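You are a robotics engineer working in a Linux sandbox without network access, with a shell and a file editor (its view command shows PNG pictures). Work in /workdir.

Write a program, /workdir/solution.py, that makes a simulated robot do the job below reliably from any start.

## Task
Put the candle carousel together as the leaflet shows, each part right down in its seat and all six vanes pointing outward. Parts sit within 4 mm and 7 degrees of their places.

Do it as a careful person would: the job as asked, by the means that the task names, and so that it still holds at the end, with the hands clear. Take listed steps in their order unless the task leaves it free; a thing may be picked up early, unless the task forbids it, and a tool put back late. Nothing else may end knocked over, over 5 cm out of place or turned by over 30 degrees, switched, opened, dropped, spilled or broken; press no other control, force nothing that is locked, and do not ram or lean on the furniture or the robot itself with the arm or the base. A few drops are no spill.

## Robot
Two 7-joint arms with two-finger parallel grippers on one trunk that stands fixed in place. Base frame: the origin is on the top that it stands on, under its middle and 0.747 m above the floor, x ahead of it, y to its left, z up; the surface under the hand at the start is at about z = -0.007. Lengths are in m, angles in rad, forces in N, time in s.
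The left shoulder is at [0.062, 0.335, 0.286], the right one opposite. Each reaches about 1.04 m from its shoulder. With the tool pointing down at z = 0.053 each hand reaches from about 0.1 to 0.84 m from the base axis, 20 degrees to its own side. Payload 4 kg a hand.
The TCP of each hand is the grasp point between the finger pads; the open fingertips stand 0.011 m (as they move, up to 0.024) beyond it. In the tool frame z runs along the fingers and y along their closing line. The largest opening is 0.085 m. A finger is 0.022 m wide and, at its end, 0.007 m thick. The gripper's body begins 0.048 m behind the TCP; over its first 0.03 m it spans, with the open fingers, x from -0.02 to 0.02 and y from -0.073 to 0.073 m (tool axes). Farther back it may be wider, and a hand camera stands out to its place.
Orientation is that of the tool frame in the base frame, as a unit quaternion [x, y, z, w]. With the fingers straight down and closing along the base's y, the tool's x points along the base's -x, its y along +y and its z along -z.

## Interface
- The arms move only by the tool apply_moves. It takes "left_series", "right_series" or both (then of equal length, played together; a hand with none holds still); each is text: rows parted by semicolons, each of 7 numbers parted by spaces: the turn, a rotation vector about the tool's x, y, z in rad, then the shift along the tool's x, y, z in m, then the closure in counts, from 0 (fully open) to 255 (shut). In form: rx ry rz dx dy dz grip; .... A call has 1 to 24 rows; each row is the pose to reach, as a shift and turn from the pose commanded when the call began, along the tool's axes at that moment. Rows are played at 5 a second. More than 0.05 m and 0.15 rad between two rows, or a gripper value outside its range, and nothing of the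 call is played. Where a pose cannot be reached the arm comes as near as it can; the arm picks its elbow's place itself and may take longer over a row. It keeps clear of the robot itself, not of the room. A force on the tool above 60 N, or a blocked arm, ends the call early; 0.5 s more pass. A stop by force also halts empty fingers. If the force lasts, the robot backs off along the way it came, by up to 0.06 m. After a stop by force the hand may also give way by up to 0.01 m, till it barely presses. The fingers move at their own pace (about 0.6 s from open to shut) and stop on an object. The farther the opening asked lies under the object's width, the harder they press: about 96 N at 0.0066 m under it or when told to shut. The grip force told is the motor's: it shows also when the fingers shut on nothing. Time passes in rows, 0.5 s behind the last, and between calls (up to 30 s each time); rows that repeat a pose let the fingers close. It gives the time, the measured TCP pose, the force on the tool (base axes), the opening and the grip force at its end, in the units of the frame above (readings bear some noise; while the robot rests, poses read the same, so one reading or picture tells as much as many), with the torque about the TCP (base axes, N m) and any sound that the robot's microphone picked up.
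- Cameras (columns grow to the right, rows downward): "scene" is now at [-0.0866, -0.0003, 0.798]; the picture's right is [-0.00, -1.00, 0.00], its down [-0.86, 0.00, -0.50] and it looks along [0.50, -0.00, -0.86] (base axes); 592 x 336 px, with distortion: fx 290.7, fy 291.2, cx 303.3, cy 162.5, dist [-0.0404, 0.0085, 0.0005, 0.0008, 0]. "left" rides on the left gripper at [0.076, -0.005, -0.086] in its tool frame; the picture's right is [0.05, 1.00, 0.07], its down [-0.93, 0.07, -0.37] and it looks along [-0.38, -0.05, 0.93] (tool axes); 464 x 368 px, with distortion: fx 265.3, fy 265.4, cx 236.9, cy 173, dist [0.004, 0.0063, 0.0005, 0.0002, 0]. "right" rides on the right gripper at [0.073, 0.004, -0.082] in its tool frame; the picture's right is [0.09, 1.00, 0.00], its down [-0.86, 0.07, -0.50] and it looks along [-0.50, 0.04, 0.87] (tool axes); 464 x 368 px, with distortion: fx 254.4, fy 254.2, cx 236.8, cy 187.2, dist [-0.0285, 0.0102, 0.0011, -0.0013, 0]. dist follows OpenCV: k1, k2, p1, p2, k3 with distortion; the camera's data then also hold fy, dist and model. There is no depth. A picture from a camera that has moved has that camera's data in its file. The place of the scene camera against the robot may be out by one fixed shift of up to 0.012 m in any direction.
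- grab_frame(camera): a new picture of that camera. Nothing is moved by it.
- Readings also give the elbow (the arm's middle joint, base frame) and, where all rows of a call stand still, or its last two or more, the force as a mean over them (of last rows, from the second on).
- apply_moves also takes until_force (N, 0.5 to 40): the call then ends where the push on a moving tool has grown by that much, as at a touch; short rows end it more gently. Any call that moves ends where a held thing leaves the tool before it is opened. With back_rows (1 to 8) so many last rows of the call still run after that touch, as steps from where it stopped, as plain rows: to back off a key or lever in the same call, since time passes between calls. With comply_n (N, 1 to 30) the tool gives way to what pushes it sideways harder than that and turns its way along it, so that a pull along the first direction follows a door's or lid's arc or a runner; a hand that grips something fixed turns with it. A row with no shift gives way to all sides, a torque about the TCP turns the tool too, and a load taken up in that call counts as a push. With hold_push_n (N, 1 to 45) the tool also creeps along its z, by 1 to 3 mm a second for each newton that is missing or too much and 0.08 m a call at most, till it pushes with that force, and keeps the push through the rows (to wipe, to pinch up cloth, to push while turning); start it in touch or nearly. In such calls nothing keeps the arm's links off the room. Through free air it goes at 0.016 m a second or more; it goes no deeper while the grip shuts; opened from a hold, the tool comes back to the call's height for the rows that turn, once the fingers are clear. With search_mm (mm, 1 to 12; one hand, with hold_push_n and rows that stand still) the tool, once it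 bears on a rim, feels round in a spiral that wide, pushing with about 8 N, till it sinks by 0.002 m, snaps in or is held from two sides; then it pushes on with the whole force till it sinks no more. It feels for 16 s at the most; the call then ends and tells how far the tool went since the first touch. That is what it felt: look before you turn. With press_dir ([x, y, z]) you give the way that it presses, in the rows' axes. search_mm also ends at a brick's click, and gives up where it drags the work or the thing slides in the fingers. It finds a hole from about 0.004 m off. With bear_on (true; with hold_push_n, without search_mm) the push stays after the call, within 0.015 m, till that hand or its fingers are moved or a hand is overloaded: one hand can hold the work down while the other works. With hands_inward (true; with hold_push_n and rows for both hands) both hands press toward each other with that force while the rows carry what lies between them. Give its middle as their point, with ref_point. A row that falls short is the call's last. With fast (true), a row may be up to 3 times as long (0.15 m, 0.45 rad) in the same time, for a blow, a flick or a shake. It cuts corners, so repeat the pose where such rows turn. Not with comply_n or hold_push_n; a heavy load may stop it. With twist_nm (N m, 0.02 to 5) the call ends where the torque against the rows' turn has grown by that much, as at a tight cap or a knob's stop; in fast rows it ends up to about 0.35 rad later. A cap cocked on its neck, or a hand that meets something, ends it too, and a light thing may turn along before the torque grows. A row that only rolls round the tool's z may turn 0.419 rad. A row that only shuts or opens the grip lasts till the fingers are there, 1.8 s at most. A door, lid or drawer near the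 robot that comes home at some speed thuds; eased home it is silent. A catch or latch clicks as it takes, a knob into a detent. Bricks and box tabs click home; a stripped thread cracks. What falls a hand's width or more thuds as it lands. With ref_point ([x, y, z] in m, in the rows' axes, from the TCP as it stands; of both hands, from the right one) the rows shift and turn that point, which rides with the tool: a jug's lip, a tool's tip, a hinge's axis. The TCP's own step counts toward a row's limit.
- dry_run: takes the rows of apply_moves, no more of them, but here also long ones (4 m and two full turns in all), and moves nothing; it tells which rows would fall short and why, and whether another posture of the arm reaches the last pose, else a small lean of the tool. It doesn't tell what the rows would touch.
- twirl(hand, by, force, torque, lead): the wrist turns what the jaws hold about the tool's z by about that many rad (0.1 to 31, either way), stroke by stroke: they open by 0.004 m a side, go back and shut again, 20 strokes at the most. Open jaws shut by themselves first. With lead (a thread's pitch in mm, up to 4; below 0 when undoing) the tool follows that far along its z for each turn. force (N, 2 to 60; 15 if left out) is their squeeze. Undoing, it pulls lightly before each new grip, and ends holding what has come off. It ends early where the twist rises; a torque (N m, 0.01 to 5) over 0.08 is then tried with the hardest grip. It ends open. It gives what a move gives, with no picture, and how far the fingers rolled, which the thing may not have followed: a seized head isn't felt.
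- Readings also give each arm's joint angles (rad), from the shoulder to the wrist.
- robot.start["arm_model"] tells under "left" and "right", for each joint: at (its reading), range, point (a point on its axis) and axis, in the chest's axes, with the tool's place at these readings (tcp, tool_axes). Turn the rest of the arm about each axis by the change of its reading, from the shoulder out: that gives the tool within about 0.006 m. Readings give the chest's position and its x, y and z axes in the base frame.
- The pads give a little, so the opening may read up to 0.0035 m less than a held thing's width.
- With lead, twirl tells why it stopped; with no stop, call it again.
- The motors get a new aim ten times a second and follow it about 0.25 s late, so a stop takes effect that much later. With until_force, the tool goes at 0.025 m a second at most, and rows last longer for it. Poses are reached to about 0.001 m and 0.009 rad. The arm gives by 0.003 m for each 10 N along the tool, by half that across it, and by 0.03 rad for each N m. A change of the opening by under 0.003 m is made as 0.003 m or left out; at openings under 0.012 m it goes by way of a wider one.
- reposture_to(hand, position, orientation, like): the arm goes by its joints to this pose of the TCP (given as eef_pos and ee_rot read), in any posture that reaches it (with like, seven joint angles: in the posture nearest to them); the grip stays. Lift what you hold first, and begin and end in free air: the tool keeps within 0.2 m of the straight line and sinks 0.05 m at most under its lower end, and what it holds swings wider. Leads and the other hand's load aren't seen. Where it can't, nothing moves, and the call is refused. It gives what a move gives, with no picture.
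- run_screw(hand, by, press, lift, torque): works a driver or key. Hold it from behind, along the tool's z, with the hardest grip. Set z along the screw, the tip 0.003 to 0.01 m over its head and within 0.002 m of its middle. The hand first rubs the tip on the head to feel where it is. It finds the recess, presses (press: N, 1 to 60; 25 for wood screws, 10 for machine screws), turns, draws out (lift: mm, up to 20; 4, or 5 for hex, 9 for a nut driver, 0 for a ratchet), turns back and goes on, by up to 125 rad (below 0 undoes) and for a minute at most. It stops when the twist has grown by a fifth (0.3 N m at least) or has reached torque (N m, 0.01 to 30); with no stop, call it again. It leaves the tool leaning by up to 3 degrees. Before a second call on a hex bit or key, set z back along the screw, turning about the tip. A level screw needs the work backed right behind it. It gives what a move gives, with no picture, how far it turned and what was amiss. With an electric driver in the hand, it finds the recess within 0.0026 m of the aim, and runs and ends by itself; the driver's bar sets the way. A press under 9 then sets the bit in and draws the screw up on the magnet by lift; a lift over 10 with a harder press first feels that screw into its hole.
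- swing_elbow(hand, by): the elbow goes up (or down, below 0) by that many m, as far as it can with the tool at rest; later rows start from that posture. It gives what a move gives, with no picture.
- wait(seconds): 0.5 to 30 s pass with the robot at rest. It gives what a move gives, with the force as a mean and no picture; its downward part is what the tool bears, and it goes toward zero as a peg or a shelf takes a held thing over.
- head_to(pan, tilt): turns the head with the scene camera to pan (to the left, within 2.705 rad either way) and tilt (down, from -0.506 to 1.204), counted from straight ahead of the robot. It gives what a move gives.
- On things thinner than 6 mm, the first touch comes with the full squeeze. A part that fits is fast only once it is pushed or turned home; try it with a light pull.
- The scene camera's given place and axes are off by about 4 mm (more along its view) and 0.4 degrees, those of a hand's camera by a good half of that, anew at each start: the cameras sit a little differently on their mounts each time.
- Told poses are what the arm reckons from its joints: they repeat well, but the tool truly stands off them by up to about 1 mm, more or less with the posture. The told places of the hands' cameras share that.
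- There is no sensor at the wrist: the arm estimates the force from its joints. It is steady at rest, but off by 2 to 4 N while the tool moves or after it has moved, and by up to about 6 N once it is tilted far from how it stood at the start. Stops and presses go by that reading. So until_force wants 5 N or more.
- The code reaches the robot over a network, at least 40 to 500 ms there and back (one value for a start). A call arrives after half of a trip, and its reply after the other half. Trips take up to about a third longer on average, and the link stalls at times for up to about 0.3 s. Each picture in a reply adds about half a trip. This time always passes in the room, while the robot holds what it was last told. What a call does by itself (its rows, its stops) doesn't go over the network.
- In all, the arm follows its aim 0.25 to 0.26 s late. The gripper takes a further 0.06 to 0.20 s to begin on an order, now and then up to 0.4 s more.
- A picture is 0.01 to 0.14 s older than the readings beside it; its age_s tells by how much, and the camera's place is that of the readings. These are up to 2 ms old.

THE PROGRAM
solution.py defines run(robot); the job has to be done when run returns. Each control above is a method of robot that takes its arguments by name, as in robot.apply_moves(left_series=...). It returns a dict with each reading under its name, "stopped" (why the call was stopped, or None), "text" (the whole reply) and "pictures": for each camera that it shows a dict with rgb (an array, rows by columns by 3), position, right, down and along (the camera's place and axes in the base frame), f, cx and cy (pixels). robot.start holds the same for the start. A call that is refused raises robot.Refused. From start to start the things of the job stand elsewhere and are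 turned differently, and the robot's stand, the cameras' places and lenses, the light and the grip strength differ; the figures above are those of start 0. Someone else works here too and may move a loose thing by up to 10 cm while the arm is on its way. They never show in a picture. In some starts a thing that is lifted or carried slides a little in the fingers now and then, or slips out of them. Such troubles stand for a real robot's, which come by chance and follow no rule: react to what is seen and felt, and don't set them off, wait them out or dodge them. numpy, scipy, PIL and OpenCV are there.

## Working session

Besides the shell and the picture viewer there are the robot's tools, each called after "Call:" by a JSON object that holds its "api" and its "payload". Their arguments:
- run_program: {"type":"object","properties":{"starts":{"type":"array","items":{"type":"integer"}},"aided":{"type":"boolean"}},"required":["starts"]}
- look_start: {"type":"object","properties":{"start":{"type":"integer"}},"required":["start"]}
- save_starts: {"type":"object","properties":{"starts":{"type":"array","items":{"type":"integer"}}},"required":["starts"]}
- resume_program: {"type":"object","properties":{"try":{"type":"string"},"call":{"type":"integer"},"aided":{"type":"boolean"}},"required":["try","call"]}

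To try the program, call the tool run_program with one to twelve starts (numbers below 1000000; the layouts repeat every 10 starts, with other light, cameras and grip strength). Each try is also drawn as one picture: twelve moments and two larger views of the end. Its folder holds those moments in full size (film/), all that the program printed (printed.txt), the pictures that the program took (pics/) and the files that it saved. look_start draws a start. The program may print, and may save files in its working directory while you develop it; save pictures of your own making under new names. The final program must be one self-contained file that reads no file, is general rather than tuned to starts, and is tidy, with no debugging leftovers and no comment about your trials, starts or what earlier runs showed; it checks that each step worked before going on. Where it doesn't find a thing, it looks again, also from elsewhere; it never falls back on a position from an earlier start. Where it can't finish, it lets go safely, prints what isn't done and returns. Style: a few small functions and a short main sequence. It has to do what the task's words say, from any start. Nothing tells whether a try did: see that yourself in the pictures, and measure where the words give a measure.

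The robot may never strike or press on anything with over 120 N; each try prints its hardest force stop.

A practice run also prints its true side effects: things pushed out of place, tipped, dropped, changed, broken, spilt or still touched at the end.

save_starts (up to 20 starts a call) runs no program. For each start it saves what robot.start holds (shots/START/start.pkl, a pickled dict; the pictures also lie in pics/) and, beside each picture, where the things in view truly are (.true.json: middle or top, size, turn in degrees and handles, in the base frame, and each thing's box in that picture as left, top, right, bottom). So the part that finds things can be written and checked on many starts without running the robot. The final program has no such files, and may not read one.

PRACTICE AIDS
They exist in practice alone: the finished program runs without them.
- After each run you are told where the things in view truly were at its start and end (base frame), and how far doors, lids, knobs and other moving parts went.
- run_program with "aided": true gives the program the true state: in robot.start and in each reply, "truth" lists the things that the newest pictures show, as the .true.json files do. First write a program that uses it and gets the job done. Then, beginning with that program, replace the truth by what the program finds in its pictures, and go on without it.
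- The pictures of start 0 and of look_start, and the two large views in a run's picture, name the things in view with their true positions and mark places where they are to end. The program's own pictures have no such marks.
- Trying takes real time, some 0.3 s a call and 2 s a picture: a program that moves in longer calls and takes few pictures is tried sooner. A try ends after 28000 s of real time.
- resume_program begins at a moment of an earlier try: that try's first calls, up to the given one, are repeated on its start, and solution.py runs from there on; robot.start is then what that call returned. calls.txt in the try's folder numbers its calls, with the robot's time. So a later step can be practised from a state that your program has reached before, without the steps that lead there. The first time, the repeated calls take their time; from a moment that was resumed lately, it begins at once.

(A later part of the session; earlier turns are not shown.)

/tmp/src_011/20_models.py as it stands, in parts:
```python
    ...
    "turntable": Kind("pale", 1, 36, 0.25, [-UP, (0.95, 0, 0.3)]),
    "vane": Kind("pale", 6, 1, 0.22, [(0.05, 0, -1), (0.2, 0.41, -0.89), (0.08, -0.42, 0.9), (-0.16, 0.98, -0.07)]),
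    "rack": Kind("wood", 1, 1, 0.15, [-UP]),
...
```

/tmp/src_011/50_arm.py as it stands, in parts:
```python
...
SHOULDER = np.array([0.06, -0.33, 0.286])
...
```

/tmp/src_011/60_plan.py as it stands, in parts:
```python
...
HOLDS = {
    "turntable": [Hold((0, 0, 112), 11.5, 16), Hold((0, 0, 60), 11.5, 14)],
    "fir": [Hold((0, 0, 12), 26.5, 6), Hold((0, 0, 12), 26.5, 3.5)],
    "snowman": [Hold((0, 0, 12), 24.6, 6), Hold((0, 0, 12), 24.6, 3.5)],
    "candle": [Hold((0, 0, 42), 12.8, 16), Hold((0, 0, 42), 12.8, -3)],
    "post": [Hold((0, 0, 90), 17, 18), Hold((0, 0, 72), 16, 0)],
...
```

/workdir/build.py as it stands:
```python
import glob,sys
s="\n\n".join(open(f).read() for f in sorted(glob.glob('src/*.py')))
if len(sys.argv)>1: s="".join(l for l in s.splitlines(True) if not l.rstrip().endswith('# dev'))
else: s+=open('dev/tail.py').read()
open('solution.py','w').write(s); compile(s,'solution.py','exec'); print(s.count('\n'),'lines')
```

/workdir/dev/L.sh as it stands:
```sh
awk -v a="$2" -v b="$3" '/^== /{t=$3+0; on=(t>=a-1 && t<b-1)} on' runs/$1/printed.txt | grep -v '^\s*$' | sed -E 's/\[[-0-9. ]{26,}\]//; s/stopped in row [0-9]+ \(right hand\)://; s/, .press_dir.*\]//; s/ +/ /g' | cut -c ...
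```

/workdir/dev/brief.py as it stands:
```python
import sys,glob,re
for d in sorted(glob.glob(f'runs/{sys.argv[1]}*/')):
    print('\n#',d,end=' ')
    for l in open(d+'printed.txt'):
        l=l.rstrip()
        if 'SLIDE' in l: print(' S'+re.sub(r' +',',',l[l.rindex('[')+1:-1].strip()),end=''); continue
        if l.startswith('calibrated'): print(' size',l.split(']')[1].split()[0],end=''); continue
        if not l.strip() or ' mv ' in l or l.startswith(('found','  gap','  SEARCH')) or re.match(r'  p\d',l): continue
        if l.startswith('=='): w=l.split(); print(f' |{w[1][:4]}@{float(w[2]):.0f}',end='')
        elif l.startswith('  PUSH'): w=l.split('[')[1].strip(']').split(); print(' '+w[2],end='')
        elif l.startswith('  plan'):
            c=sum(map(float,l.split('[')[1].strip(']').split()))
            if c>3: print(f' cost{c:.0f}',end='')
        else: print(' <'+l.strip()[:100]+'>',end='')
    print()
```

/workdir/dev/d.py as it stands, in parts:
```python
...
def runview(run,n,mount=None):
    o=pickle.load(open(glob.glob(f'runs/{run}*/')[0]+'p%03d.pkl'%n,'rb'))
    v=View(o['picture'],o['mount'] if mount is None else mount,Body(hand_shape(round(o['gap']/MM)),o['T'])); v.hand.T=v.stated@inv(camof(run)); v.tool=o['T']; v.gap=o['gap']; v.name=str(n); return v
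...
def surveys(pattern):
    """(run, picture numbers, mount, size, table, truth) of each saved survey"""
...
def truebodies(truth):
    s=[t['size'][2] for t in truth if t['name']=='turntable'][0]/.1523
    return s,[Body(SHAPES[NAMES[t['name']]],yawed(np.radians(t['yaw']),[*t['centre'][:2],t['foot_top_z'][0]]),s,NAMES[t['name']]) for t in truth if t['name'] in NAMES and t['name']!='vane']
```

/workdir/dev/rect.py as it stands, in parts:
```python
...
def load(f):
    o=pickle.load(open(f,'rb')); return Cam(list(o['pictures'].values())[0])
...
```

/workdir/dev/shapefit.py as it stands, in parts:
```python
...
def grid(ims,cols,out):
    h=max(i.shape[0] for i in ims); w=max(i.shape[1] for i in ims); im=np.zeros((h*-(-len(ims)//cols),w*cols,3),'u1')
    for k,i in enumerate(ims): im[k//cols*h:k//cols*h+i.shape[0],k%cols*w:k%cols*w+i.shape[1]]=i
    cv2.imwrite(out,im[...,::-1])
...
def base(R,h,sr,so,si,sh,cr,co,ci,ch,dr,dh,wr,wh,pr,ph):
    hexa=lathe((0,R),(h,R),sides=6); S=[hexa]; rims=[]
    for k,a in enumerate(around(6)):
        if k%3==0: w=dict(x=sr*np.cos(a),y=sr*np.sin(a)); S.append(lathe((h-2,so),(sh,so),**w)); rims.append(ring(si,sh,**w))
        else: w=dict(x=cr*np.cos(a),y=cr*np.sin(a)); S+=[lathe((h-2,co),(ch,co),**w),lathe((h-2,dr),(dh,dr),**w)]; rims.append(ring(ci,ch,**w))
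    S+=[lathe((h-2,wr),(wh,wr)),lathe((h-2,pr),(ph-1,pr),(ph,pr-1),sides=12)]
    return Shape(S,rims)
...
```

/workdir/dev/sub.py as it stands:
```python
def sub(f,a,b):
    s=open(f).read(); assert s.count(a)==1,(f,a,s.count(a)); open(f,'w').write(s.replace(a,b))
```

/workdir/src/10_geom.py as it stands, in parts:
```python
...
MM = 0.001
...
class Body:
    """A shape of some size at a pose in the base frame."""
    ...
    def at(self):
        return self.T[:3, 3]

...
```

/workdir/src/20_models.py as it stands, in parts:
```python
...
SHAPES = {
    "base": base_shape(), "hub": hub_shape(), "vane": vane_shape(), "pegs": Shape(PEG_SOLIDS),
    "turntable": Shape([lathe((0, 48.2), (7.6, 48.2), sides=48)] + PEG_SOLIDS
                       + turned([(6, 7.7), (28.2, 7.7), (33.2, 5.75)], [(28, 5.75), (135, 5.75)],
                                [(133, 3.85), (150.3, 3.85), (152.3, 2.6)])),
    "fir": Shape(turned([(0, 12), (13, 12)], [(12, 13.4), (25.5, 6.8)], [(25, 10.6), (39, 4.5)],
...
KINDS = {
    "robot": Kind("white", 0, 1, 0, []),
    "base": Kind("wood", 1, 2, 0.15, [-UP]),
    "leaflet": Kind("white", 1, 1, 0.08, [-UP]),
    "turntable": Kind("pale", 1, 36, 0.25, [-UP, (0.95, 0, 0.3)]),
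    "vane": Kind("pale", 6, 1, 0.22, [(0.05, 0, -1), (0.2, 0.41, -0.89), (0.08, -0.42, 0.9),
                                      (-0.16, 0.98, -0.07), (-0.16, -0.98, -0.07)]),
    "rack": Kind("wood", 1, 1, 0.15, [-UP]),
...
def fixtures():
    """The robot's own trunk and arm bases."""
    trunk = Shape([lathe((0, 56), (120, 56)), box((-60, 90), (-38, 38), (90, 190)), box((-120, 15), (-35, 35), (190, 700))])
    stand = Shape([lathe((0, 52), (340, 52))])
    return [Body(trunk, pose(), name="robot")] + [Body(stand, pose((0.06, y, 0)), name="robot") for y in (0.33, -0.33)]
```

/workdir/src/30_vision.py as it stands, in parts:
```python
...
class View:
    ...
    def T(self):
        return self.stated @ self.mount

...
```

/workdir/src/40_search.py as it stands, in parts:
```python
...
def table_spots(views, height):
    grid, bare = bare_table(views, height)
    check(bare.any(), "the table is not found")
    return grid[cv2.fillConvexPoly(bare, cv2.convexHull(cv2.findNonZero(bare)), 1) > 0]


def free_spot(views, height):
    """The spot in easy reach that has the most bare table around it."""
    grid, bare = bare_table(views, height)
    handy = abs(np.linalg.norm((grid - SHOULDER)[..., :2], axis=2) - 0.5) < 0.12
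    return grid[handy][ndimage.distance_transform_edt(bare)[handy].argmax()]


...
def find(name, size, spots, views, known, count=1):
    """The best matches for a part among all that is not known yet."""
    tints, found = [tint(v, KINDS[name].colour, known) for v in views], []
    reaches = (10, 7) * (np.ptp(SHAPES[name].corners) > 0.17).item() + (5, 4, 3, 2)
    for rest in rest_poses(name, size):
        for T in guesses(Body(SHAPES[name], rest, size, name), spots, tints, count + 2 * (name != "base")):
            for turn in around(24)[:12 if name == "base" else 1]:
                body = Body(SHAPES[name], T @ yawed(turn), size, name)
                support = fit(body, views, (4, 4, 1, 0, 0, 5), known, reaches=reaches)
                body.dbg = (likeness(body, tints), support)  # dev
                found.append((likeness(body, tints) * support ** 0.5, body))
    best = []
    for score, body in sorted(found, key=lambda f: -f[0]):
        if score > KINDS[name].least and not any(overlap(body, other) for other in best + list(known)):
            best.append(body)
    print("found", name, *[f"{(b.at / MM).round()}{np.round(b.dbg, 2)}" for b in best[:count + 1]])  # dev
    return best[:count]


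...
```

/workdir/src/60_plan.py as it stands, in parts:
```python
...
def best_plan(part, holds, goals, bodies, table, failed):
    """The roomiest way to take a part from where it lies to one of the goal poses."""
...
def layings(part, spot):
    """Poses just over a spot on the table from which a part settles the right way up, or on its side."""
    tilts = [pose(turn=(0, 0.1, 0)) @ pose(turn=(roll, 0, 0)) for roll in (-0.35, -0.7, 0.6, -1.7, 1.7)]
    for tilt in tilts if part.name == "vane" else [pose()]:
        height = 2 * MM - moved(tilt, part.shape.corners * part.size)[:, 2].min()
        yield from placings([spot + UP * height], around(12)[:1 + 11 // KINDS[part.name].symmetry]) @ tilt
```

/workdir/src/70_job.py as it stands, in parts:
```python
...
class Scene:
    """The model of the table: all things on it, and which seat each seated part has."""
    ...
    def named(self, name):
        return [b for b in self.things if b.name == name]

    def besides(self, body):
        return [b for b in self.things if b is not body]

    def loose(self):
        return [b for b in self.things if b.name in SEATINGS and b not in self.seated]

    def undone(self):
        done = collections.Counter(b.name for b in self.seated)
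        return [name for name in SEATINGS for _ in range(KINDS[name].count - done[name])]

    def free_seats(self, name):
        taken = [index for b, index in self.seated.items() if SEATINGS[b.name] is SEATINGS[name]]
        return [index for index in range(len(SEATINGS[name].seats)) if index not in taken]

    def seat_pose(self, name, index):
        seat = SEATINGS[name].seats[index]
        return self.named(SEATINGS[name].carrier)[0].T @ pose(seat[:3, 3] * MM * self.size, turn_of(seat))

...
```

View /workdir/v/a.png

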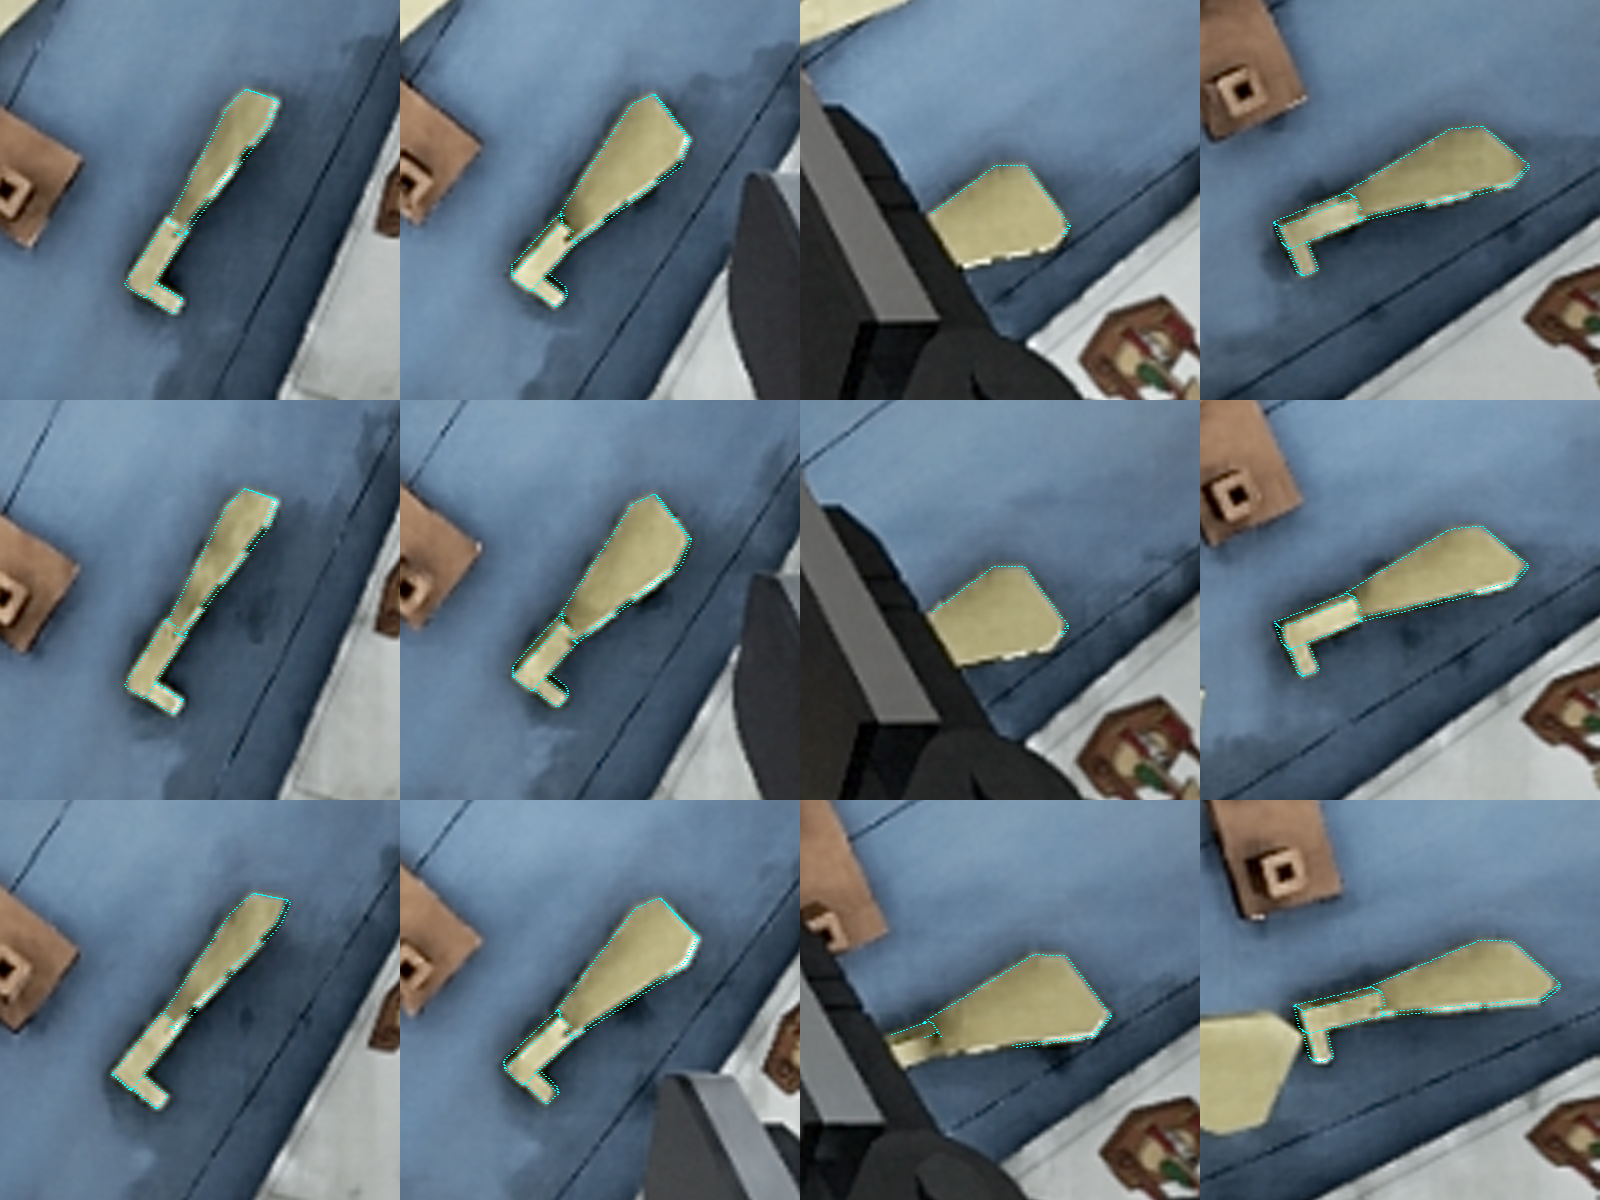

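```bash
cd /workdir && export OMP_NUM_THREADS=1 OPENBLAS_NUM_THREADS=1 && python - <<'E'
exec(open('dev/sub.py').read())
sub('src/20_models.py','''(0.08, -0.42, 0.9),
                                      (-0.16, 0.98, -0.07), (-0.16, -0.98, -0.07)]),''','''(0.08, -0.42, 0.9), (-0.16, 0.98, -0.07)]),''')
sub('src/40_search.py','''f"{(b.at / MM).round()}{np.round(b.dbg, 2)}"''','''f"{(b.at / MM).round()}{np.round(b.dbg, 2)}{np.degrees(np.arccos(b.T[2, 2].clip(-1, 1))):.0f}"''')
E
cat > dev/vanes.py <<'E'
exec(open('dev/d.py').read())
import io
for pat in sys.argv[1:]:
  S=surveys(pat); first={}
  for run,ns,m,truth in S:
    if run in first and first[run][2]>=2: continue
    if run not in first: first[run]=[*truebodies(truth),0]
    size,B,_=first[run]; first[run][2]+=1
    if ns[0]>1: continue
    V=[runview(run,n,m.copy()) for n in ns]; spots=table_spots(V,B[0].at[2]); known=fixtures()+[b for b in B if b.name in('base','turntable')]
    t0=time.time()
    with contextlib.redirect_stdout(io.StringIO()):
        known+=find('leaflet',1.0,spots,V,known); t0=time.time()
        F=find('vane',size,spots,V,known,6)
    print(run,*[f'{np.degrees(np.arccos(b.T[2,2])):.0f}:{b.dbg[0]:.2f},{b.dbg[1]:.2f}' for b in F],f'{time.time()-t0:.0f}s',flush=True)
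E
(python dev/vanes.py 011_start52 011_start54 011_start55 011_start56 011_start58 009_start34 009_start35 > /tmp/o1 &  python dev/vanes.py 010_start42 010_start44 010_start45 010_start46 010_start48 009_start36 009_start38 > /tmp/o2; wait); cat /tmp/o1 /tmp/o2
```

```text
011_start52 27:0.77,0.69 3:0.73,0.61 3:0.73,0.61 3:0.71,0.65 3:0.70,0.63 3:0.71,0.60 4s
011_start54 3:0.69,0.63 3:0.71,0.59 3:0.68,0.61 3:0.70,0.57 3:0.69,0.57 27:0.61,0.69 5s
011_start55 27:0.85,0.65 27:0.85,0.65 3:0.79,0.62 3:0.77,0.61 3:0.77,0.59 3:0.76,0.59 4s
011_start56 3:0.79,0.66 3:0.78,0.66 3:0.78,0.65 3:0.75,0.68 86:0.78,0.59 3:0.71,0.66 5s
011_start58 3:0.84,0.65 3:0.84,0.63 3:0.83,0.65 3:0.83,0.61 3:0.81,0.60 27:0.72,0.66 4s
```

```bash
cd /workdir && export OMP_NUM_THREADS=1 OPENBLAS_NUM_THREADS=1 && python - <<'E'
exec(open('dev/sub.py').read())
sub('src/40_search.py','count + 2 * (name != "base")','1 if name == "base" else 2 * count + 1')
E
cat > dev/scene.py <<'E'
exec(open('dev/d.py').read())
import io
def scene_of(pat,k=0):
    fn=f'/tmp/scene_{pat}_{k}.pkl'
    if not os.path.exists(fn):
        S=surveys(pat); size,B=truebodies(S[0][3]); run,ns,m,truth=S[k]
        V=[runview(run,n,m.copy()) for n in ns]; base=[b for b in B if b.name=='base'][0]; spots=table_spots(V,base.at[2]); known=fixtures()+[base]
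        with contextlib.redirect_stdout(io.StringIO()):
            for n,kd in list(KINDS.items())[2:]: known+=find(n,1.0 if n=='leaflet' else size,spots,V,known,kd.count)
        run,ns,m,_=S[-1]
        pickle.dump(([(b.name,b.T,b.size) for b in known[3:]],free_spot([runview(run,n,m.copy()) for n in ns],base.at[2])),open(fn,'wb'))
    L,spot=pickle.load(open(fn,'rb')); s=Scene(); s.things+=[Body(SHAPES[n],T,z,n) for n,T,z in L]; b=s.named('base')[0]; s.size,s.table,s.spot=b.size,b.at[2],spot
    return s
def assemble(s,upto):
    for n in s.undone():
        if n==upto: break
        s.things=[b for b in s.things if b.name!=n or b in s.seated]
        i=s.free_seats(n)[0]; b=Body(SHAPES[n],s.seat_pose(n,i),s.size,n); s.things.append(b); s.seated[b]=i
def show(p):
    if not p.part: return 'none'
    T=p.part.T@p.tool
    return f'{p.cost:.1f} x{p.hold.point[0]} yaw{p.hold.yaw} roll{p.hold.roll:.0f} pitch{np.degrees(np.arcsin(p.tool[0,2])):.0f} tilt{np.degrees(np.arccos(-T[2,2])):.0f} goal{p.goal}'
def both(s,b):
    n=b.name; t0=time.time()
    p=best_plan(b,HOLDS[n],[s.seat_pose(n,i) for i in s.free_seats(n)],s.besides(b),s.table,[]); t1=time.time()
    q=best_plan(b,HOLDS[n]+ROUGH_HOLDS.get(n,[]),list(layings(b,s.spot)),s.besides(b),s.table,[])
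    print('  ',n,(b.at/MM).round(),f'{np.degrees(np.arccos(b.T[2,2])):.0f}','| direct',show(p),f'{t1-t0:.1f}s | lay',show(q),f'{time.time()-t1:.1f}s',flush=True)
    return p,q
E
cat > /tmp/a.py <<'E'
exec(open('dev/scene.py').read())
for st in sys.argv[1:]:
    s=scene_of('011_start'+st); assemble(s,'vane'); print(st,s.spot)
    for b in s.loose():
        if b.T[2,2]<.99: both(s,b)
if '54' in sys.argv:
    s=scene_of('011_start54',1); assemble(s,'beam'); both(s,s.named('beam')[0])
E
(python /tmp/a.py 52 54 > /tmp/o1 2>&1 &  python /tmp/a.py 55 56 58 > /tmp/o2 2>&1; wait); cat /tmp/o1 /tmp/o2
```

```text
52 [ 0.05  0.17 -0.01]
   vane [ 694. -385.   11.] 27 | direct 2.2 x13 yaw0 roll0 pitch-10 tilt33 goal1 1.0s | lay 4.3 x13 yaw0 roll0 pitch20 tilt25 goal7 0.7s
54 [ 0.24  0.15 -0.01]
   vane [ 866. -190.    9.] 27 | direct none 0.1s | lay 5.8 x16 yaw0 roll45 pitch0 tilt23 goal8 0.5s
   beam [564.  43.  -8.] 0 | direct 1.2 x0 yaw0 roll0 pitch10 tilt10 goal0 0.6s | lay 0.8 x0 yaw0 roll0 pitch10 tilt10 goal2 0.1s
55 [ 0.2   0.09 -0.01]
   vane [ 722. -205.    8.] 27 | direct 1.3 x13 yaw0 roll0 pitch30 tilt29 goal3 1.0s | lay 1.8 x13 yaw0 roll0 pitch30 tilt29 goal7 0.9s
   vane [ 483. -433.    9.] 27 | direct 3.6 x13 yaw0 roll0 pitch0 tilt27 goal2 0.1s | lay 4.2 x13 yaw0 roll0 pitch0 tilt27 goal8 0.3s
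56 [ 0.22  0.06 -0.01]
   vane [ 498. -426.   -4.] 86 | direct 8.7 x24 yaw0 roll90 pitch-20 tilt11 goal3 0.4s | lay 5.6 x24 yaw0 roll90 pitch10 tilt20 goal13 0.4s
58 [ 0.21  0.1  -0.01]
   vane [ 805. -224.    7.] 27 | direct 1.9 x13 yaw0 roll0 pitch50 tilt44 goal3 0.1s | lay 2.4 x13 yaw0 roll0 pitch50 tilt44 goal7 0.3s
```

```bash
cd /workdir && python - <<'E'
exec(open('dev/sub.py').read())
sub('src/40_search.py','handy = abs(np.linalg.norm((grid - SHOULDER)[..., :2], axis=2) - 0.5) < 0.12','handy = (abs(np.linalg.norm((grid - SHOULDER)[..., :2], axis=2) - 0.5) < 0.12) & (grid[..., 0] > 0.27)')
E
python build.py
```

```text
1185 lines
```

Call:
{"api": "run_program", "payload": {"starts": [54,55,56,58,1005,1025], "aided": true}}

```text
start 54: the program ran to its end; ended at 1435 s after 685 calls; force stops 0; side effects: none; picture: runs/013_start54/film.png
truly, at the start (base frame, m): carousel base middle [0.449, -0.05, 0.013], turned 154.0 degrees; turntable middle [0.155, -0.133, 0.068], turned -155.0 degrees; toy fir middle [0.187, 0.209, 0.022], turned -134.0 degrees; toy snowman middle [0.281, 0.182, 0.02], turned -28.0 degrees; turned post middle [0.332, 0.051, 0.056], turned 113.0 degrees; turned post middle [0.356, 0.101, 0.056], turned 126.0 degrees; cross beam middle [0.527, 0.083, -0.002], turned -36.0 degrees; small candle middle [0.431, 0.192, 0.026], turned 134.0 degrees; small candle middle [0.373, 0.134, 0.026], turned 110.0 degrees; small candle middle [0.314, 0.217, 0.026], turned 176.0 degrees; small candle middle [0.23, 0.202, 0.026], turned 158.0 degrees; vane hub middle [0.661, -0.071, 0.004], turned -1.0 degrees; vane middle [0.873, -0.235, -0.001], turned -81.0 degrees; vane middle [0.735, -0.175, 0.014], turned -39.0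 degrees; vane middle [0.701, -0.217, 0.014], turned -39.0 degrees; vane middle [0.667, -0.258, 0.014], turned -39.0 degrees
truly, at the end (base frame, m): carousel base middle [0.449, -0.051, 0.013], turned 154.0 degrees; turntable middle [0.449, -0.051, 0.088], turned 164.0 degrees; toy snowman middle [0.44, -0.081, 0.048], turned -30.0 degrees; turned post middle [0.516, -0.084, 0.073], turned 84.0 degrees; turned post middle [0.382, -0.018, 0.073], turned 99.0 degrees; cross beam middle [0.449, -0.051, 0.128], turned -26.0 degrees; small candle middle [0.385, -0.093, 0.045], turned 152.0 degrees; small candle middle [0.444, 0.026, 0.045], turned 129.0 degrees; small candle middle [0.454, -0.127, 0.045], turned 71.0 degrees; small candle middle [0.513, -0.008, 0.045], turned 76.0 degrees; vane hub middle [0.449, -0.051, 0.158], turned 66.0 degrees; vane middle [0.791, -0.233, 0.003], turned -32.0 degrees; vane middle [0.488, -0.105, 0.168], turned -54.0 degrees; vane middle [0.421, -0.112, 0.168], turned -114.0 degrees; vane middle [0.41, 0.003, 0.17], turned 126.0 degrees; vane middle [0.515, -0.044, 0.17], turned 6.0 degrees

start 55: the program ran to its end; ended at 1107 s after 568 calls; force stops 0; side effects: none; picture: runs/013_start55/film.png
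truly, at the start (base frame, m): carousel base middle [0.34, -0.17, 0.013], turned 118.0 degrees; turntable middle [0.137, -0.064, 0.069], turned -52.0 degrees; toy fir middle [0.059, 0.078, 0.022], turned 149.0 degrees; toy snowman middle [0.129, 0.077, 0.021], turned 95.0 degrees; turned post middle [0.288, 0.035, 0.058], turned 159.0 degrees; turned post middle [0.207, 0.071, 0.058], turned 160.0 degrees; cross beam middle [0.432, -0.01, -0.002], turned -37.0 degrees; small candle middle [0.337, 0.062, 0.026], turned 162.0 degrees; small candle middle [0.263, 0.004, 0.026], turned 104.0 degrees; small candle middle [0.265, 0.067, 0.026], turned 173.0 degrees; small candle middle [0.254, 0.155, 0.026], turned 131.0 degrees; vane hub middle [0.598, -0.117, 0.005], turned -99.0 degrees; vane middle [0.763, -0.229, -0.001], turned -28.0 degrees; vane middle [0.663, -0.244, 0.014], turned -40.0 degrees; vane middle [0.628, -0.286, 0.014], turned -40.0 degrees; vane middle [0.593, -0.329, 0.014], turned -40.0 degrees
truly, at the end (base frame, m): carousel base middle [0.339, -0.17, 0.013], turned 118.0 degrees; turntable middle [0.344, -0.18, 0.113], turned -25.0 degrees; toy fir middle [0.358, -0.154, 0.072], turned 150.0 degrees; toy snowman middle [0.331, -0.213, 0.074], turned -91.0 degrees; turned post middle [0.305, -0.107, 0.076], turned 154.0 degrees; turned post middle [0.377, -0.242, 0.076], turned 142.0 degrees; cross beam middle [0.343, -0.178, 0.132], turned 118.0 degrees; small candle middle [0.261, -0.167, 0.046], turned -163.0 degrees; small candle middle [0.38, -0.103, 0.046], turned 68.0 degrees; small candle middle [0.298, -0.237, 0.046], turned 43.0 degrees; small candle middle [0.417, -0.173, 0.046], turned -177.0 degrees; vane hub middle [0.341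, -0.175, 0.184], turned -62.0 degrees; vane middle [0.763, -0.229, -0.001], turned -28.0 degrees; vane middle [0.663, -0.244, 0.014], turned -40.0 degrees; vane middle [0.628, -0.286, 0.014], turned -40.0 degrees; vane middle [0.593, -0.329, 0.014], turned -40.0 degrees

start 56: the program ran to its end; ended at 885 s after 459 calls; force stops 0; side effects: none; picture: runs/013_start56/film.png
truly, at the start (base frame, m): carousel base middle [0.414, -0.212, 0.011], turned -9.0 degrees; turntable middle [0.191, -0.073, 0.065], turned -1.0 degrees; toy fir middle [0.158, 0.077, 0.02], turned 135.0 degrees; toy snowman middle [0.259, 0.079, 0.019], turned 9.0 degrees; turned post middle [0.285, 0.022, 0.054], turned 121.0 degrees; turned post middle [0.212, 0.043, 0.054], turned 168.0 degrees; cross beam middle [0.443, 0.025, -0.004], turned -34.0 degrees; small candle middle [0.399, -0.003, 0.024], turned 161.0 degrees; small candle middle [0.311, 0.073, 0.024], turned 121.0 degrees; small candle middle [0.189, 0.132, 0.024], turned 157.0 degrees; small candle middle [0.079, 0.149, 0.024], turned 165.0 degrees; vane hub middle [0.563, -0.074, 0.003], turned -149.0 degrees; vane middle [0.773, -0.219, 0.012], turned -45.0 degrees; vane middle [0.736, -0.257, 0.012], turned -45.0 degrees; vane middle [0.698, -0.294, 0.012], turned -45.0 degrees; vane middle [0.661, -0.332, 0.012], turned -45.0 degrees
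truly, at the end (base frame, m): carousel base middle [0.412, -0.21, 0.011], turned -9.0 degrees; turntable middle [0.412, -0.21, 0.085], turned -16.0 degrees; toy fir middle [0.421, -0.18, 0.047], turned 130.0 degrees; toy snowman middle [0.404, -0.24, 0.046], turned -179.0 degrees; turned post middle [0.485, -0.221, 0.071], turned 92.0 degrees; turned post middle [0.339, -0.199, 0.071], turned 125.0 degrees; cross beam middle [0.413, -0.209, 0.125], turned -8.0 degrees; small candle middle [0.459, -0.15, 0.043], turned 126.0 degrees; small candle middle [0.384, -0.139, 0.043], turned 89.0 degrees; small candle middle [0.365, -0.269, 0.043], turned 96.0 degrees; small candle middle [0.44, -0.28, 0.043], turned 103.0 degrees; vane hub middle [0.413, -0.21, 0.155], turned -125.0 degrees; vane middle [0.479, -0.215, 0.166], turned -5.0 degrees; vane middle [0.375, -0.264, 0.167], turned -125.0 degrees; vane middle [0.44, -0.27, 0.166], turned -65.0 degrees; vane middle [0.451, -0.155, 0.166], turned 55.0 degrees

start 58: the program ran to its end; ended at 907 s after 461 calls; force stops 0; side effects: none; picture: runs/013_start58/film.png
truly, at the start (base frame, m): carousel base middle [0.403, -0.11, 0.011], turned 148.0 degrees; turntable middle [0.185, -0.07, 0.068], turned 32.0 degrees; toy fir middle [0.107, 0.252, 0.021], turned 100.0 degrees; toy snowman middle [0.238, 0.11, 0.019], turned -120.0 degrees; turned post middle [0.275, 0.047, 0.056], turned 177.0 degrees; turned post middle [0.187, 0.054, 0.056], turned 153.0 degrees; cross beam middle [0.475, 0.034, -0.004], turned 150.0 degrees; small candle middle [0.341, 0.09, 0.025], turned 120.0 degrees; small candle middle [0.298, 0.126, 0.025], turned 148.0 degrees; small candle middle [0.191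, 0.116, 0.025], turned 123.0 degrees; small candle middle [0.24, 0.17, 0.025], turned 112.0 degrees; vane hub middle [0.619, -0.076, 0.003], turned -16.0 degrees; vane middle [0.846, -0.247, -0.003], turned -30.0 degrees; vane middle [0.721, -0.243, 0.012], turned -43.0 degrees; vane middle [0.684, -0.283, 0.012], turned -43.0 degrees; vane middle [0.646, -0.323, 0.012], turned -43.0 degrees
truly, at the end (base frame, m): carousel base middle [0.403, -0.11, 0.011], turned 148.0 degrees; turntable middle [0.403, -0.109, 0.088], turned 26.0 degrees; toy fir middle [0.389, -0.081, 0.049], turned -91.0 degrees; turned post middle [0.468, -0.149, 0.073], turned 138.0 degrees; turned post middle [0.338, -0.07, 0.073], turned 127.0 degrees; cross beam middle [0.403, -0.109, 0.129], turned 149.0 degrees; small candle middle [0.405, -0.032, 0.044], turned 84.0 degrees; small candle middle [0.334, -0.147, 0.044], turned 110.0 degrees; small candle middle [0.401, -0.188, 0.044], turned 109.0 degrees; small candle middle [0.472, -0.072, 0.044], turned 18.0 degrees; vane hub middle [0.403, -0.109, 0.16], turned -61.0 degrees; vane middle [0.437, -0.169, 0.17], turned -61.0 degrees; vane middle [0.369, -0.05, 0.172], turned 119.0 degrees; vane middle [0.369, -0.168, 0.171], turned -121.0 degrees; vane middle [0.438, -0.051, 0.171], turned 59.0 degrees; vane middle [0.471, -0.11, 0.171], turned -1.0 degrees

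start 1005: the program ran to its end; ended at 939 s after 456 calls; force stops 0; side effects: none; picture: runs/013_start1005/film.png
truly, at the start (base frame, m): carousel base middle [0.34, -0.17, 0.013], turned 118.0 degrees; turntable middle [0.137, -0.064, 0.069], turned -52.0 degrees; toy fir middle [0.059, 0.078, 0.022], turned 149.0 degrees; toy snowman middle [0.129, 0.077, 0.021], turned 95.0 degrees; turned post middle [0.288, 0.035, 0.058], turned 159.0 degrees; turned post middle [0.207, 0.071, 0.058], turned 160.0 degrees; cross beam middle [0.432, -0.01, -0.002], turned -37.0 degrees; small candle middle [0.337, 0.062, 0.026], turned 162.0 degrees; small candle middle [0.263, 0.004, 0.026], turned 104.0 degrees; small candle middle [0.265, 0.066, 0.026], turned 173.0 degrees; small candle middle [0.254, 0.155, 0.026], turned 131.0 degrees; vane hub middle [0.598, -0.117, 0.005], turned -99.0 degrees; vane middle [0.763, -0.228, -0.001], turned -27.0 degrees; vane middle [0.663, -0.244, 0.014], turned -40.0 degrees; vane middle [0.628, -0.286, 0.014], turned -40.0 degrees; vane middle [0.593, -0.329, 0.014], turned -40.0 degrees
truly, at the end (base frame, m): carousel base middle [0.339, -0.171, 0.013], turned 118.0 degrees; turntable middle [0.339, -0.171, 0.09], turned -16.0 degrees; toy fir middle [0.347, -0.141, 0.051], turned 156.0 degrees; toy snowman middle [0.33, -0.202, 0.049], turned -52.0 degrees; turned post middle [0.303, -0.104, 0.075], turned 161.0 degrees; turned post middle [0.375, -0.239, 0.075], turned 81.0 degrees; cross beam middle [0.339, -0.171, 0.131], turned 118.0 degrees; small candle middle [0.38, -0.105, 0.046], turned 122.0 degrees; small candle middle [0.26, -0.169, 0.046], turned -24.0 degrees; small candle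 middle [0.297, -0.238, 0.046], turned 34.0 degrees; small candle middle [0.417, -0.174, 0.046], turned 103.0 degrees; vane hub middle [0.339, -0.172, 0.162], turned 174.0 degrees; vane middle [0.27, -0.165, 0.173], turned 174.0 degrees; vane middle [0.299, -0.227, 0.172], turned -126.0 degrees; vane middle [0.367, -0.234, 0.173], turned -66.0 degrees; vane middle [0.378, -0.116, 0.174], turned 54.0 degrees

start 1025: the program ran to its end; ended at 913 s after 464 calls; force stops 0; side effects: none; picture: runs/013_start1025/film.png
truly, at the start (base frame, m): carousel base middle [0.34, -0.17, 0.013], turned 118.0 degrees; turntable middle [0.137, -0.064, 0.069], turned -52.0 degrees; toy fir middle [0.059, 0.078, 0.022], turned 149.0 degrees; toy snowman middle [0.129, 0.077, 0.021], turned 95.0 degrees; turned post middle [0.288, 0.035, 0.058], turned 159.0 degrees; turned post middle [0.207, 0.071, 0.058], turned 160.0 degrees; cross beam middle [0.432, -0.01, -0.002], turned -37.0 degrees; small candle middle [0.337, 0.062, 0.026], turned 162.0 degrees; small candle middle [0.263, 0.004, 0.026], turned 104.0 degrees; small candle middle [0.265, 0.067, 0.026], turned 173.0 degrees; small candle middle [0.254, 0.155, 0.026], turned 131.0 degrees; vane hub middle [0.598, -0.117, 0.005], turned -99.0 degrees; vane middle [0.769, -0.217, 0.005], turned -23.0 degrees; vane middle [0.663, -0.244, 0.014], turned -40.0 degrees; vane middle [0.628, -0.286, 0.014], turned -40.0 degrees; vane middle [0.593, -0.329, 0.014], turned -40.0 degrees
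truly, at the end (base frame, m): carousel base middle [0.34, -0.17, 0.013], turned 118.0 degrees; turntable middle [0.34, -0.17, 0.09], turned 1.0 degrees; toy fir middle [0.339, -0.138, 0.051], turned 96.0 degrees; toy snowman middle [0.34, -0.202, 0.049], turned -48.0 degrees; turned post middle [0.304, -0.103, 0.075], turned 156.0 degrees; turned post middle [0.376, -0.237, 0.075], turned 92.0 degrees; cross beam middle [0.34, -0.17, 0.131], turned 118.0 degrees; small candle middle [0.381, -0.104, 0.046], turned 177.0 degrees; small candle middle [0.262, -0.168, 0.046], turned -84.0 degrees; small candle middle [0.299, -0.237, 0.046], turned 33.0 degrees; small candle middle [0.418, -0.173, 0.046], turned 111.0 degrees; vane hub middle [0.34, -0.17, 0.162], turned -120.0 degrees; vane middle [0.374, -0.11, 0.172], turned 60.0 degrees; vane middle [0.271, -0.17, 0.173], turned -180.0 degrees; vane middle [0.408, -0.169, 0.174], turned 0.0 degrees; vane middle [0.305, -0.11, 0.172], turned 120.0 degrees
```

```bash
cd /workdir; python dev/brief.py 013
```

```text
# runs/013_start1005/  |turn@0 size 1.021 -0. |fir@161 cost6 6.9 S0.6,0.2,0. -0.6 |snow@213 9.7 0.5 |cand@268 -0.1 |cand@311 -0.1 |cand@350 cost3 0.5 |cand@402 -0.1 |post@445 2.5 |post@482 1.8 |beam@519 1.2 |hub@562 S0.2,2.8,-0.4 S0.,2.8,0. S0.,2.6,-0.4 0.4 |vane@607 cost11 -0.6 <REFUSED it found no way there; nothing moved [[ 0.29  0.15  0.    1.79 -0.    1.2  -3.03]]> |vane@677 <REFUSED it found no way there; nothing moved [[ 0.56  0.01  0.    1.88 -0.    1.25 -0.68]]> 1. |vane@734 cost6 1.9 |vane@780 cost4 S0.,0.4,4. S1.4,1.8,3.6 S0.4,0.8,3.8 1.9 |vane@819 cost4 S-1.,0.6,0. S-1.,0.,0. 0.3 |vane@873 1.1

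# runs/013_start1025/  |turn@0 size 1.017 0.8 |fir@157 cost4 <MISSED snowman p19> <fir: a part has been moved> |fir@162 cost8 0.3 |snow@254 0.7 |cand@300 0.3 |cand@342 0.2 |cand@382 0.2 |cand@434 -0.1 |post@478 0.6 |post@512 0.5 |beam@546 0.8 |hub@586 0.1 |vane@630 cost11 0.6 |vane@694 0.7 |vane@749 cost6 1.9 |vane@790 cost5 0.8 |vane@830 cost4 0.5 |vane@869 1.8

# runs/013_start54/  |turn@0 size 0.994 -0.1 |fir@157 -0.3 |snow@215 S0.8,1.2,0. S0.,1.,0.6 10.4 S0.2,1.,0. 8.1 S1.,1.2,0. 1. |cand@282 -0.5 |cand@331 -0.3 |cand@375 0.3 |cand@418 -0.1 |post@465 2. |post@507 0.3 |beam@545 1. |hub@585 0.1 |vane@629 cost41 0.5 |vane@676 cost41 0.3 |vane@726 cost42 0.1 |vane@773 cost46 0.8 |vane@825 cost43 0.2 |vane@870 cost40 cost5 <MISSED vane p135> <vane: a part has been moved> |vane@917 cost40 cost28 <vane: the hand does not reach it> |vane@1002 cost40 cost34 <vane: the hand does not reach it> |vane@1089 cost40 cost39 <vane: the hand does not reach it> |vane@1174 cost40 cost40 <vane: there is no room to take it> |vane@1242 cost40 cost40 <vane: there is no room to take it> |vane@1307 cost40 cost40 <vane: there is no room to take it> |vane@1370 cost40 cost40 <vane: there is no room to take it> <Stopped: the vane could not be seated. Not in place: vane.>

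# runs/013_start55/  |turn@0 size 1.03 0. |fir@155 cost4 -1.1 |snow@202 cost5 10.1 9.9 10.1 10.1 10.2 8.4 10. 10.1 10.2 10.1 9. 10.3 10. 10.4 10.3 10.1 9.8 10.4 10.1 10.4 10.3 9. <snowman: it does not go down into its seat> |snow@328 cost6 <MISSED candle p61 MISSED candle p61 MISSED post p61 MISSED post p61> <MISSED candle p62 MISSED candle p62 MISSED post p62> -0. |cand@431 S1.,-0.4,-2.4 0.2 |cand@475 -0.7 |cand@521 -1. |cand@559 0.4 |post@602 1.5 |post@638 S0.,-1.2,-1.8 S0.2,-1.2,-1.8 12.1 S0.,1.,1. 10.7 S0.,-1.2,-1.8 13.7 12.1 11.8 11.9 11.9 12.1 11.8 S0.2,-0.6,2.4 12.1 11.8 S0.,-1.,-2.2 11.8 S0.,-1.8,-2.6 0.4 |beam@715 1. |hub@760 -0.1 <hub: it did not stay in its seat> |hub@818 <hub: none is found> |hub@841 <hub: none is found> |hub@878 <hub: none is found> |hub@924 <hub: none is found> |hub@967 <hub: none is found> |hub@1010 <hub: none is found> |hub@1053 <hub: none is found> <Stopped: the hub could not be seated. Not in place: hub, vane, vane, vane, vane, vane, vane.>

# runs/013_start56/  |turn@0 size 0.986 -0.9 |fir@151 0.1 |snow@200 8.8 8. 9.5 8. 8. 0.5 |cand@268 -0.5 |cand@312 -0.9 |cand@351 -0.4 |cand@391 -0.5 |post@428 1.2 |post@466 1.6 |beam@505 0.8 |hub@545 0.8 |vane@583 cost11 0.3 |vane@643 0.7 |vane@682 0.8 |vane@729 cost9 S0.6,-1.,-2. S1.8,-4.4,0. S0.,-0.2,-5.4 13.5 0.2 |vane@794 cost6 0.4 |vane@841 cost3 0.4

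# runs/013_start58/  |turn@0 size 1.015 -0.8 |fir@146 cost4 <REFUSED it found no way there; nothing moved [[ 1.48  0.7  -0.    1.11  0.    1.33  0.72]]> S0.4,1.,0.8 -0.7 |snow@206 cost4 0.7 |cand@258 -0.5 |cand@300 -1.2 |cand@339 -1.7 |cand@375 -0.8 |post@412 1.9 |post@450 1.1 |beam@487 0.5 |hub@524 <MISSED hub p84> <hub: a part has been moved> |hub@535 -0.1 |vane@614 S0.2,0.,-2. S0.,0.2,2.4 -0.7 |vane@664 0.4 |vane@707 cost6 0.4 |vane@753 cost5 -0.2 |vane@802 cost4 1. |vane@865 -0.3
```

```bash
cd /workdir && bash dev/L.sh 013_start55 0 203 170 | tail -62
```

```text
 mv t=270 [ 333. -213. 63.] e [ 0.7 -0.1 -0.6] [ 0.1 -0. -0.4] F [0.0, -0.9, 0.1] gap 24.8 
 mv t=272 [ 332. -214. 59.] e [ 0.1 -0.7 16. ] [ 0.1 -0. -0.4] F [0.2, -2.3, 0.2] gap 24.8 {'until_force': 7} the force on the tool changed by as much as was asked; the c
 PUSH snowman 10 [-0.6 -2.6 9. ]
 mv t=273 [ 332. -212. 89.] e [-0.3 1. -0.5] [-0. -0. -0.] F [0.1, -0.3, -0.9] gap 24.8 
 p42 in hand snowman q 0.82 0.82
 p42 carrier turntable q 0.66 0.66 [-0.3 0.1 -0. ] [-0. 0. -2.4]
 mv t=276 [ 331. -209. 66.] e [-0.4 1.1 -0.4] [0.1 0.1 0. ] F [-0.2, -2.0, 0.1] gap 24.8 {'until_force': 7} 
 p43 in hand snowman q 0.85 0.85
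 p43 carrier turntable q 0.65 0.65 [ 0.1 0.4 -0.2] [-0. 0. -0.6]
 mv t=277 [ 331. -208. 66.] e [ 0.4 1.4 -0.2] [0.1 0.1 0.1] F [-0.3, -1.8, -0.3] gap 24.8 {'until_force': 7} 
 mv t=279 [ 331. -208. 60.] e [ 0.4 1.4 17.2] [0.1 0.1 0.1] F [-0.5, -1.8, 2.4] gap 24.8 {'until_force': 7} the force on the tool changed by as much as was asked; the com
 PUSH snowman 0 [ 0.3 1.5 10.3]
 p44 in hand snowman q 0.83 0.83
 mv t=281 [ 330. -211. 63.] e [-0.8 -0.4 -0.4] [0.1 0.1 0.1] F [-0.3, -1.3, 0.8] gap 24.8 
 mv t=282 [ 331. -212. 60.] e [-0.3 -0.7 17. ] [-0. 0.1 0.1] F [0.0, -2.9, 2.7] gap 24.8 {'until_force': 7} the force on the tool changed by as much as was asked; the com
 PUSH snowman 1 [ 0. -1.9 10. ]
 p45 in hand snowman q 0.80 0.80
 mv t=284 [ 330. -208. 63.] e [-0.3 0.3 -0.1] [0.1 0.1 0.1] F [0.5, -0.6, 0.4] gap 24.8 
 mv t=285 [ 331. -209. 60.] e [ 0.1 0.1 17.3] [0.1 0.1 0.1] F [0.2, -0.7, 1.8] gap 24.8 {'until_force': 7} the force on the tool changed by as much as was asked; the comm
 PUSH snowman 2 [-0.3 1.3 10.4]
 p46 in hand snowman q 0.80 0.80
 mv t=286 [ 331. -210. 63.] e [-1. 0.1 -0.3] [0.1 0.1 0.1] F [0.8, -0.8, 0.8] gap 24.8 
 mv t=288 [ 331. -210. 60.] e [-0.5 0. 17.3] [-0. 0.1 0.2] F [0.1, -1.1, 1.7] gap 24.8 {'until_force': 7} the force on the tool changed by as much as was asked; the comma
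 PUSH snowman 3 [ 0.5 -0.1 10.3]
 p47 in hand snowman q 0.82 0.82
 mv t=289 [ 330. -210. 63.] e [ 0.1 -0. -0.4] [-0.1 -0.5 0.1] F [-0.6, -1.2, 0.3] gap 24.8 
 mv t=291 [ 330. -211. 60.] e [ 0.2 -0.1 17.1] [-0.1 -0.3 0.2] F [-1.0, -1.7, 2.6] gap 24.8 {'until_force': 7} the force on the tool changed by as much as was asked; the 
 PUSH snowman 4 [-0.5 -0.8 10.1]
 p48 in hand snowman q 0.83 0.83
 mv t=292 [ 331. -212. 63.] e [-0.7 0. -0. ] [ 0. 0.2 -0.5] F [0.1, -1.0, 0.0] gap 24.8 
 mv t=294 [ 332. -213. 60.] e [ 0.1 -0.9 16.7] [ 0. 0.2 -0.5] F [-1.0, -2.3, 0.9] gap 24.8 {'until_force': 7} the force on the tool changed by as much as was asked; the c
 PUSH snowman 5 [ 0.8 -3.1 9.8]
 p49 in hand snowman q 0.87 0.87
 mv t=295 [ 330. -207. 63.] e [-0.1 0.6 -0.1] [ 0. -0.4 0. ] F [-0.4, -1.2, -0.2] gap 24.8 
 mv t=297 [ 330. -207. 61.] e [-0.3 0.9 17.4] [ 0. -0.4 0. ] F [0.5, -1.5, 1.1] gap 24.8 {'until_force': 7} the force on the tool changed by as much as was asked; the com
 PUSH snowman 6 [-0.8 3.2 10.4]
 p50 in hand snowman q 0.84 0.84
 mv t=298 [ 332. -209. 63.] e [ 0.2 -0.3 -0.3] [-0.3 0.4 0.1] F [0.7, -1.0, 0.5] gap 24.8 
 mv t=300 [ 332. -209. 60.] e [ 0.6 -0.3 17.1] [-0.4 0.3 0. ] F [0.9, -1.3, 1.5] gap 24.8 {'until_force': 7} the force on the tool changed by as much as was asked; the co
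 PUSH snowman 7 [ 1.3 0.7 10.1]
 p51 in hand snowman q 0.84 0.84
 mv t=301 [ 329. -209. 64.] e [-0.2 0.8 0.3] [ 0.1 0.2 -0.1] F [0.2, -1.7, 1.0] gap 24.8 
 mv t=303 [ 330. -209. 60.] e [ 0.2 0.5 17.3] [0. 0.2 0.1] F [1.2, -1.0, 2.3] gap 24.8 {'until_force': 7} the force on the tool changed by as much as was asked; the comma
 PUSH snowman 8 [-1.3 1. 10.4]
 p52 in hand snowman q 0.82 0.82
 mv t=304 [ 332. -211. 63.] e [-0.7 -0.1 -0.5] [ 0.1 -0.2 -0.1] F [0.7, -1.2, 0.3] gap 24.8 
 mv t=306 [ 332. -211. 60.] e [-0.8 -0.2 17.3] [ 0.1 -0.2 -0.1] F [0.4, -1.3, 2.3] gap 24.8 {'until_force': 7} the force on the tool changed by as much as was asked; the 
 PUSH snowman 9 [ 1.1 -1.3 10.3]
 p53 in hand snowman q 0.78 0.78
 mv t=307 [ 330. -212. 63.] e [ 0.4 -0.2 -0.4] [ 0.1 -0.2 -0.1] F [-0.4, -1.0, 0.9] gap 24.8 
 mv t=308 [ 329. -213. 59.] e [-0.6 -0.9 16. ] [ 0.1 -0.2 -0.1] F [0.3, -1.9, 1.8] gap 24.8 {'until_force': 7} the force on the tool changed by as much as was asked; the 
 PUSH snowman 10 [-1.4 -2.8 9. ]
 mv t=310 [ 330. -212. 89.] e [0.6 0.8 0.1] [-0. -0. 0.] F [-0.2, -0.7, -0.6] gap 24.8 
 mv t=312 [ 331. -212. 235.] e [1.4 0.5 0.5] [0. 0.1 0.3] F [-0.5, -0.9, 0.4] gap 24.8 
 mv t=316 [130. 92. 234.] e [-0.4 0.1 -0.8] [-0. -0. 0.1] F [-0.2, -1.5, 0.6] gap 24.8 swing 
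 mv t=320 [130. 92. 57.] e [ 0.3 -0.1 -0.5] [-0.2 -0. 0. ] F [-0.2, -1.5, 1.0] gap 24.8 
 mv t=322 [130. 92. 23.] e [-0. -0.6 0. ] [-0. -0. 0.1] F [0.1, -0.9, 1.3] gap 24.8 {'until_force': 7} 
 mv t=323 [130. 92. 23.] e [-0. -0.6 -0.1] [-0. -0. 0.1] F [0.1, -0.8, 0.9] gap 32.8 
 mv t=325 [130. 92. 53.] e [ 0.2 -0.3 0. ] [-0. -0. 0.1] F [0.1, -0.9, -0.2] gap 32.8 
 mv t=326 [130. 92. 234.] e [0.4 0. 0.8] [ 0. -0.1 0.1] F [-0.1, -1.3, 0.8] gap 32.8 
 mv t=328 [130. 92. 233.] e [ 0.3 0.2 -0. ] [-0. -0. 0.1] F [-0.4, -1.4, 0.5] gap 85.3 
snowman: it does not go down into its seat
```

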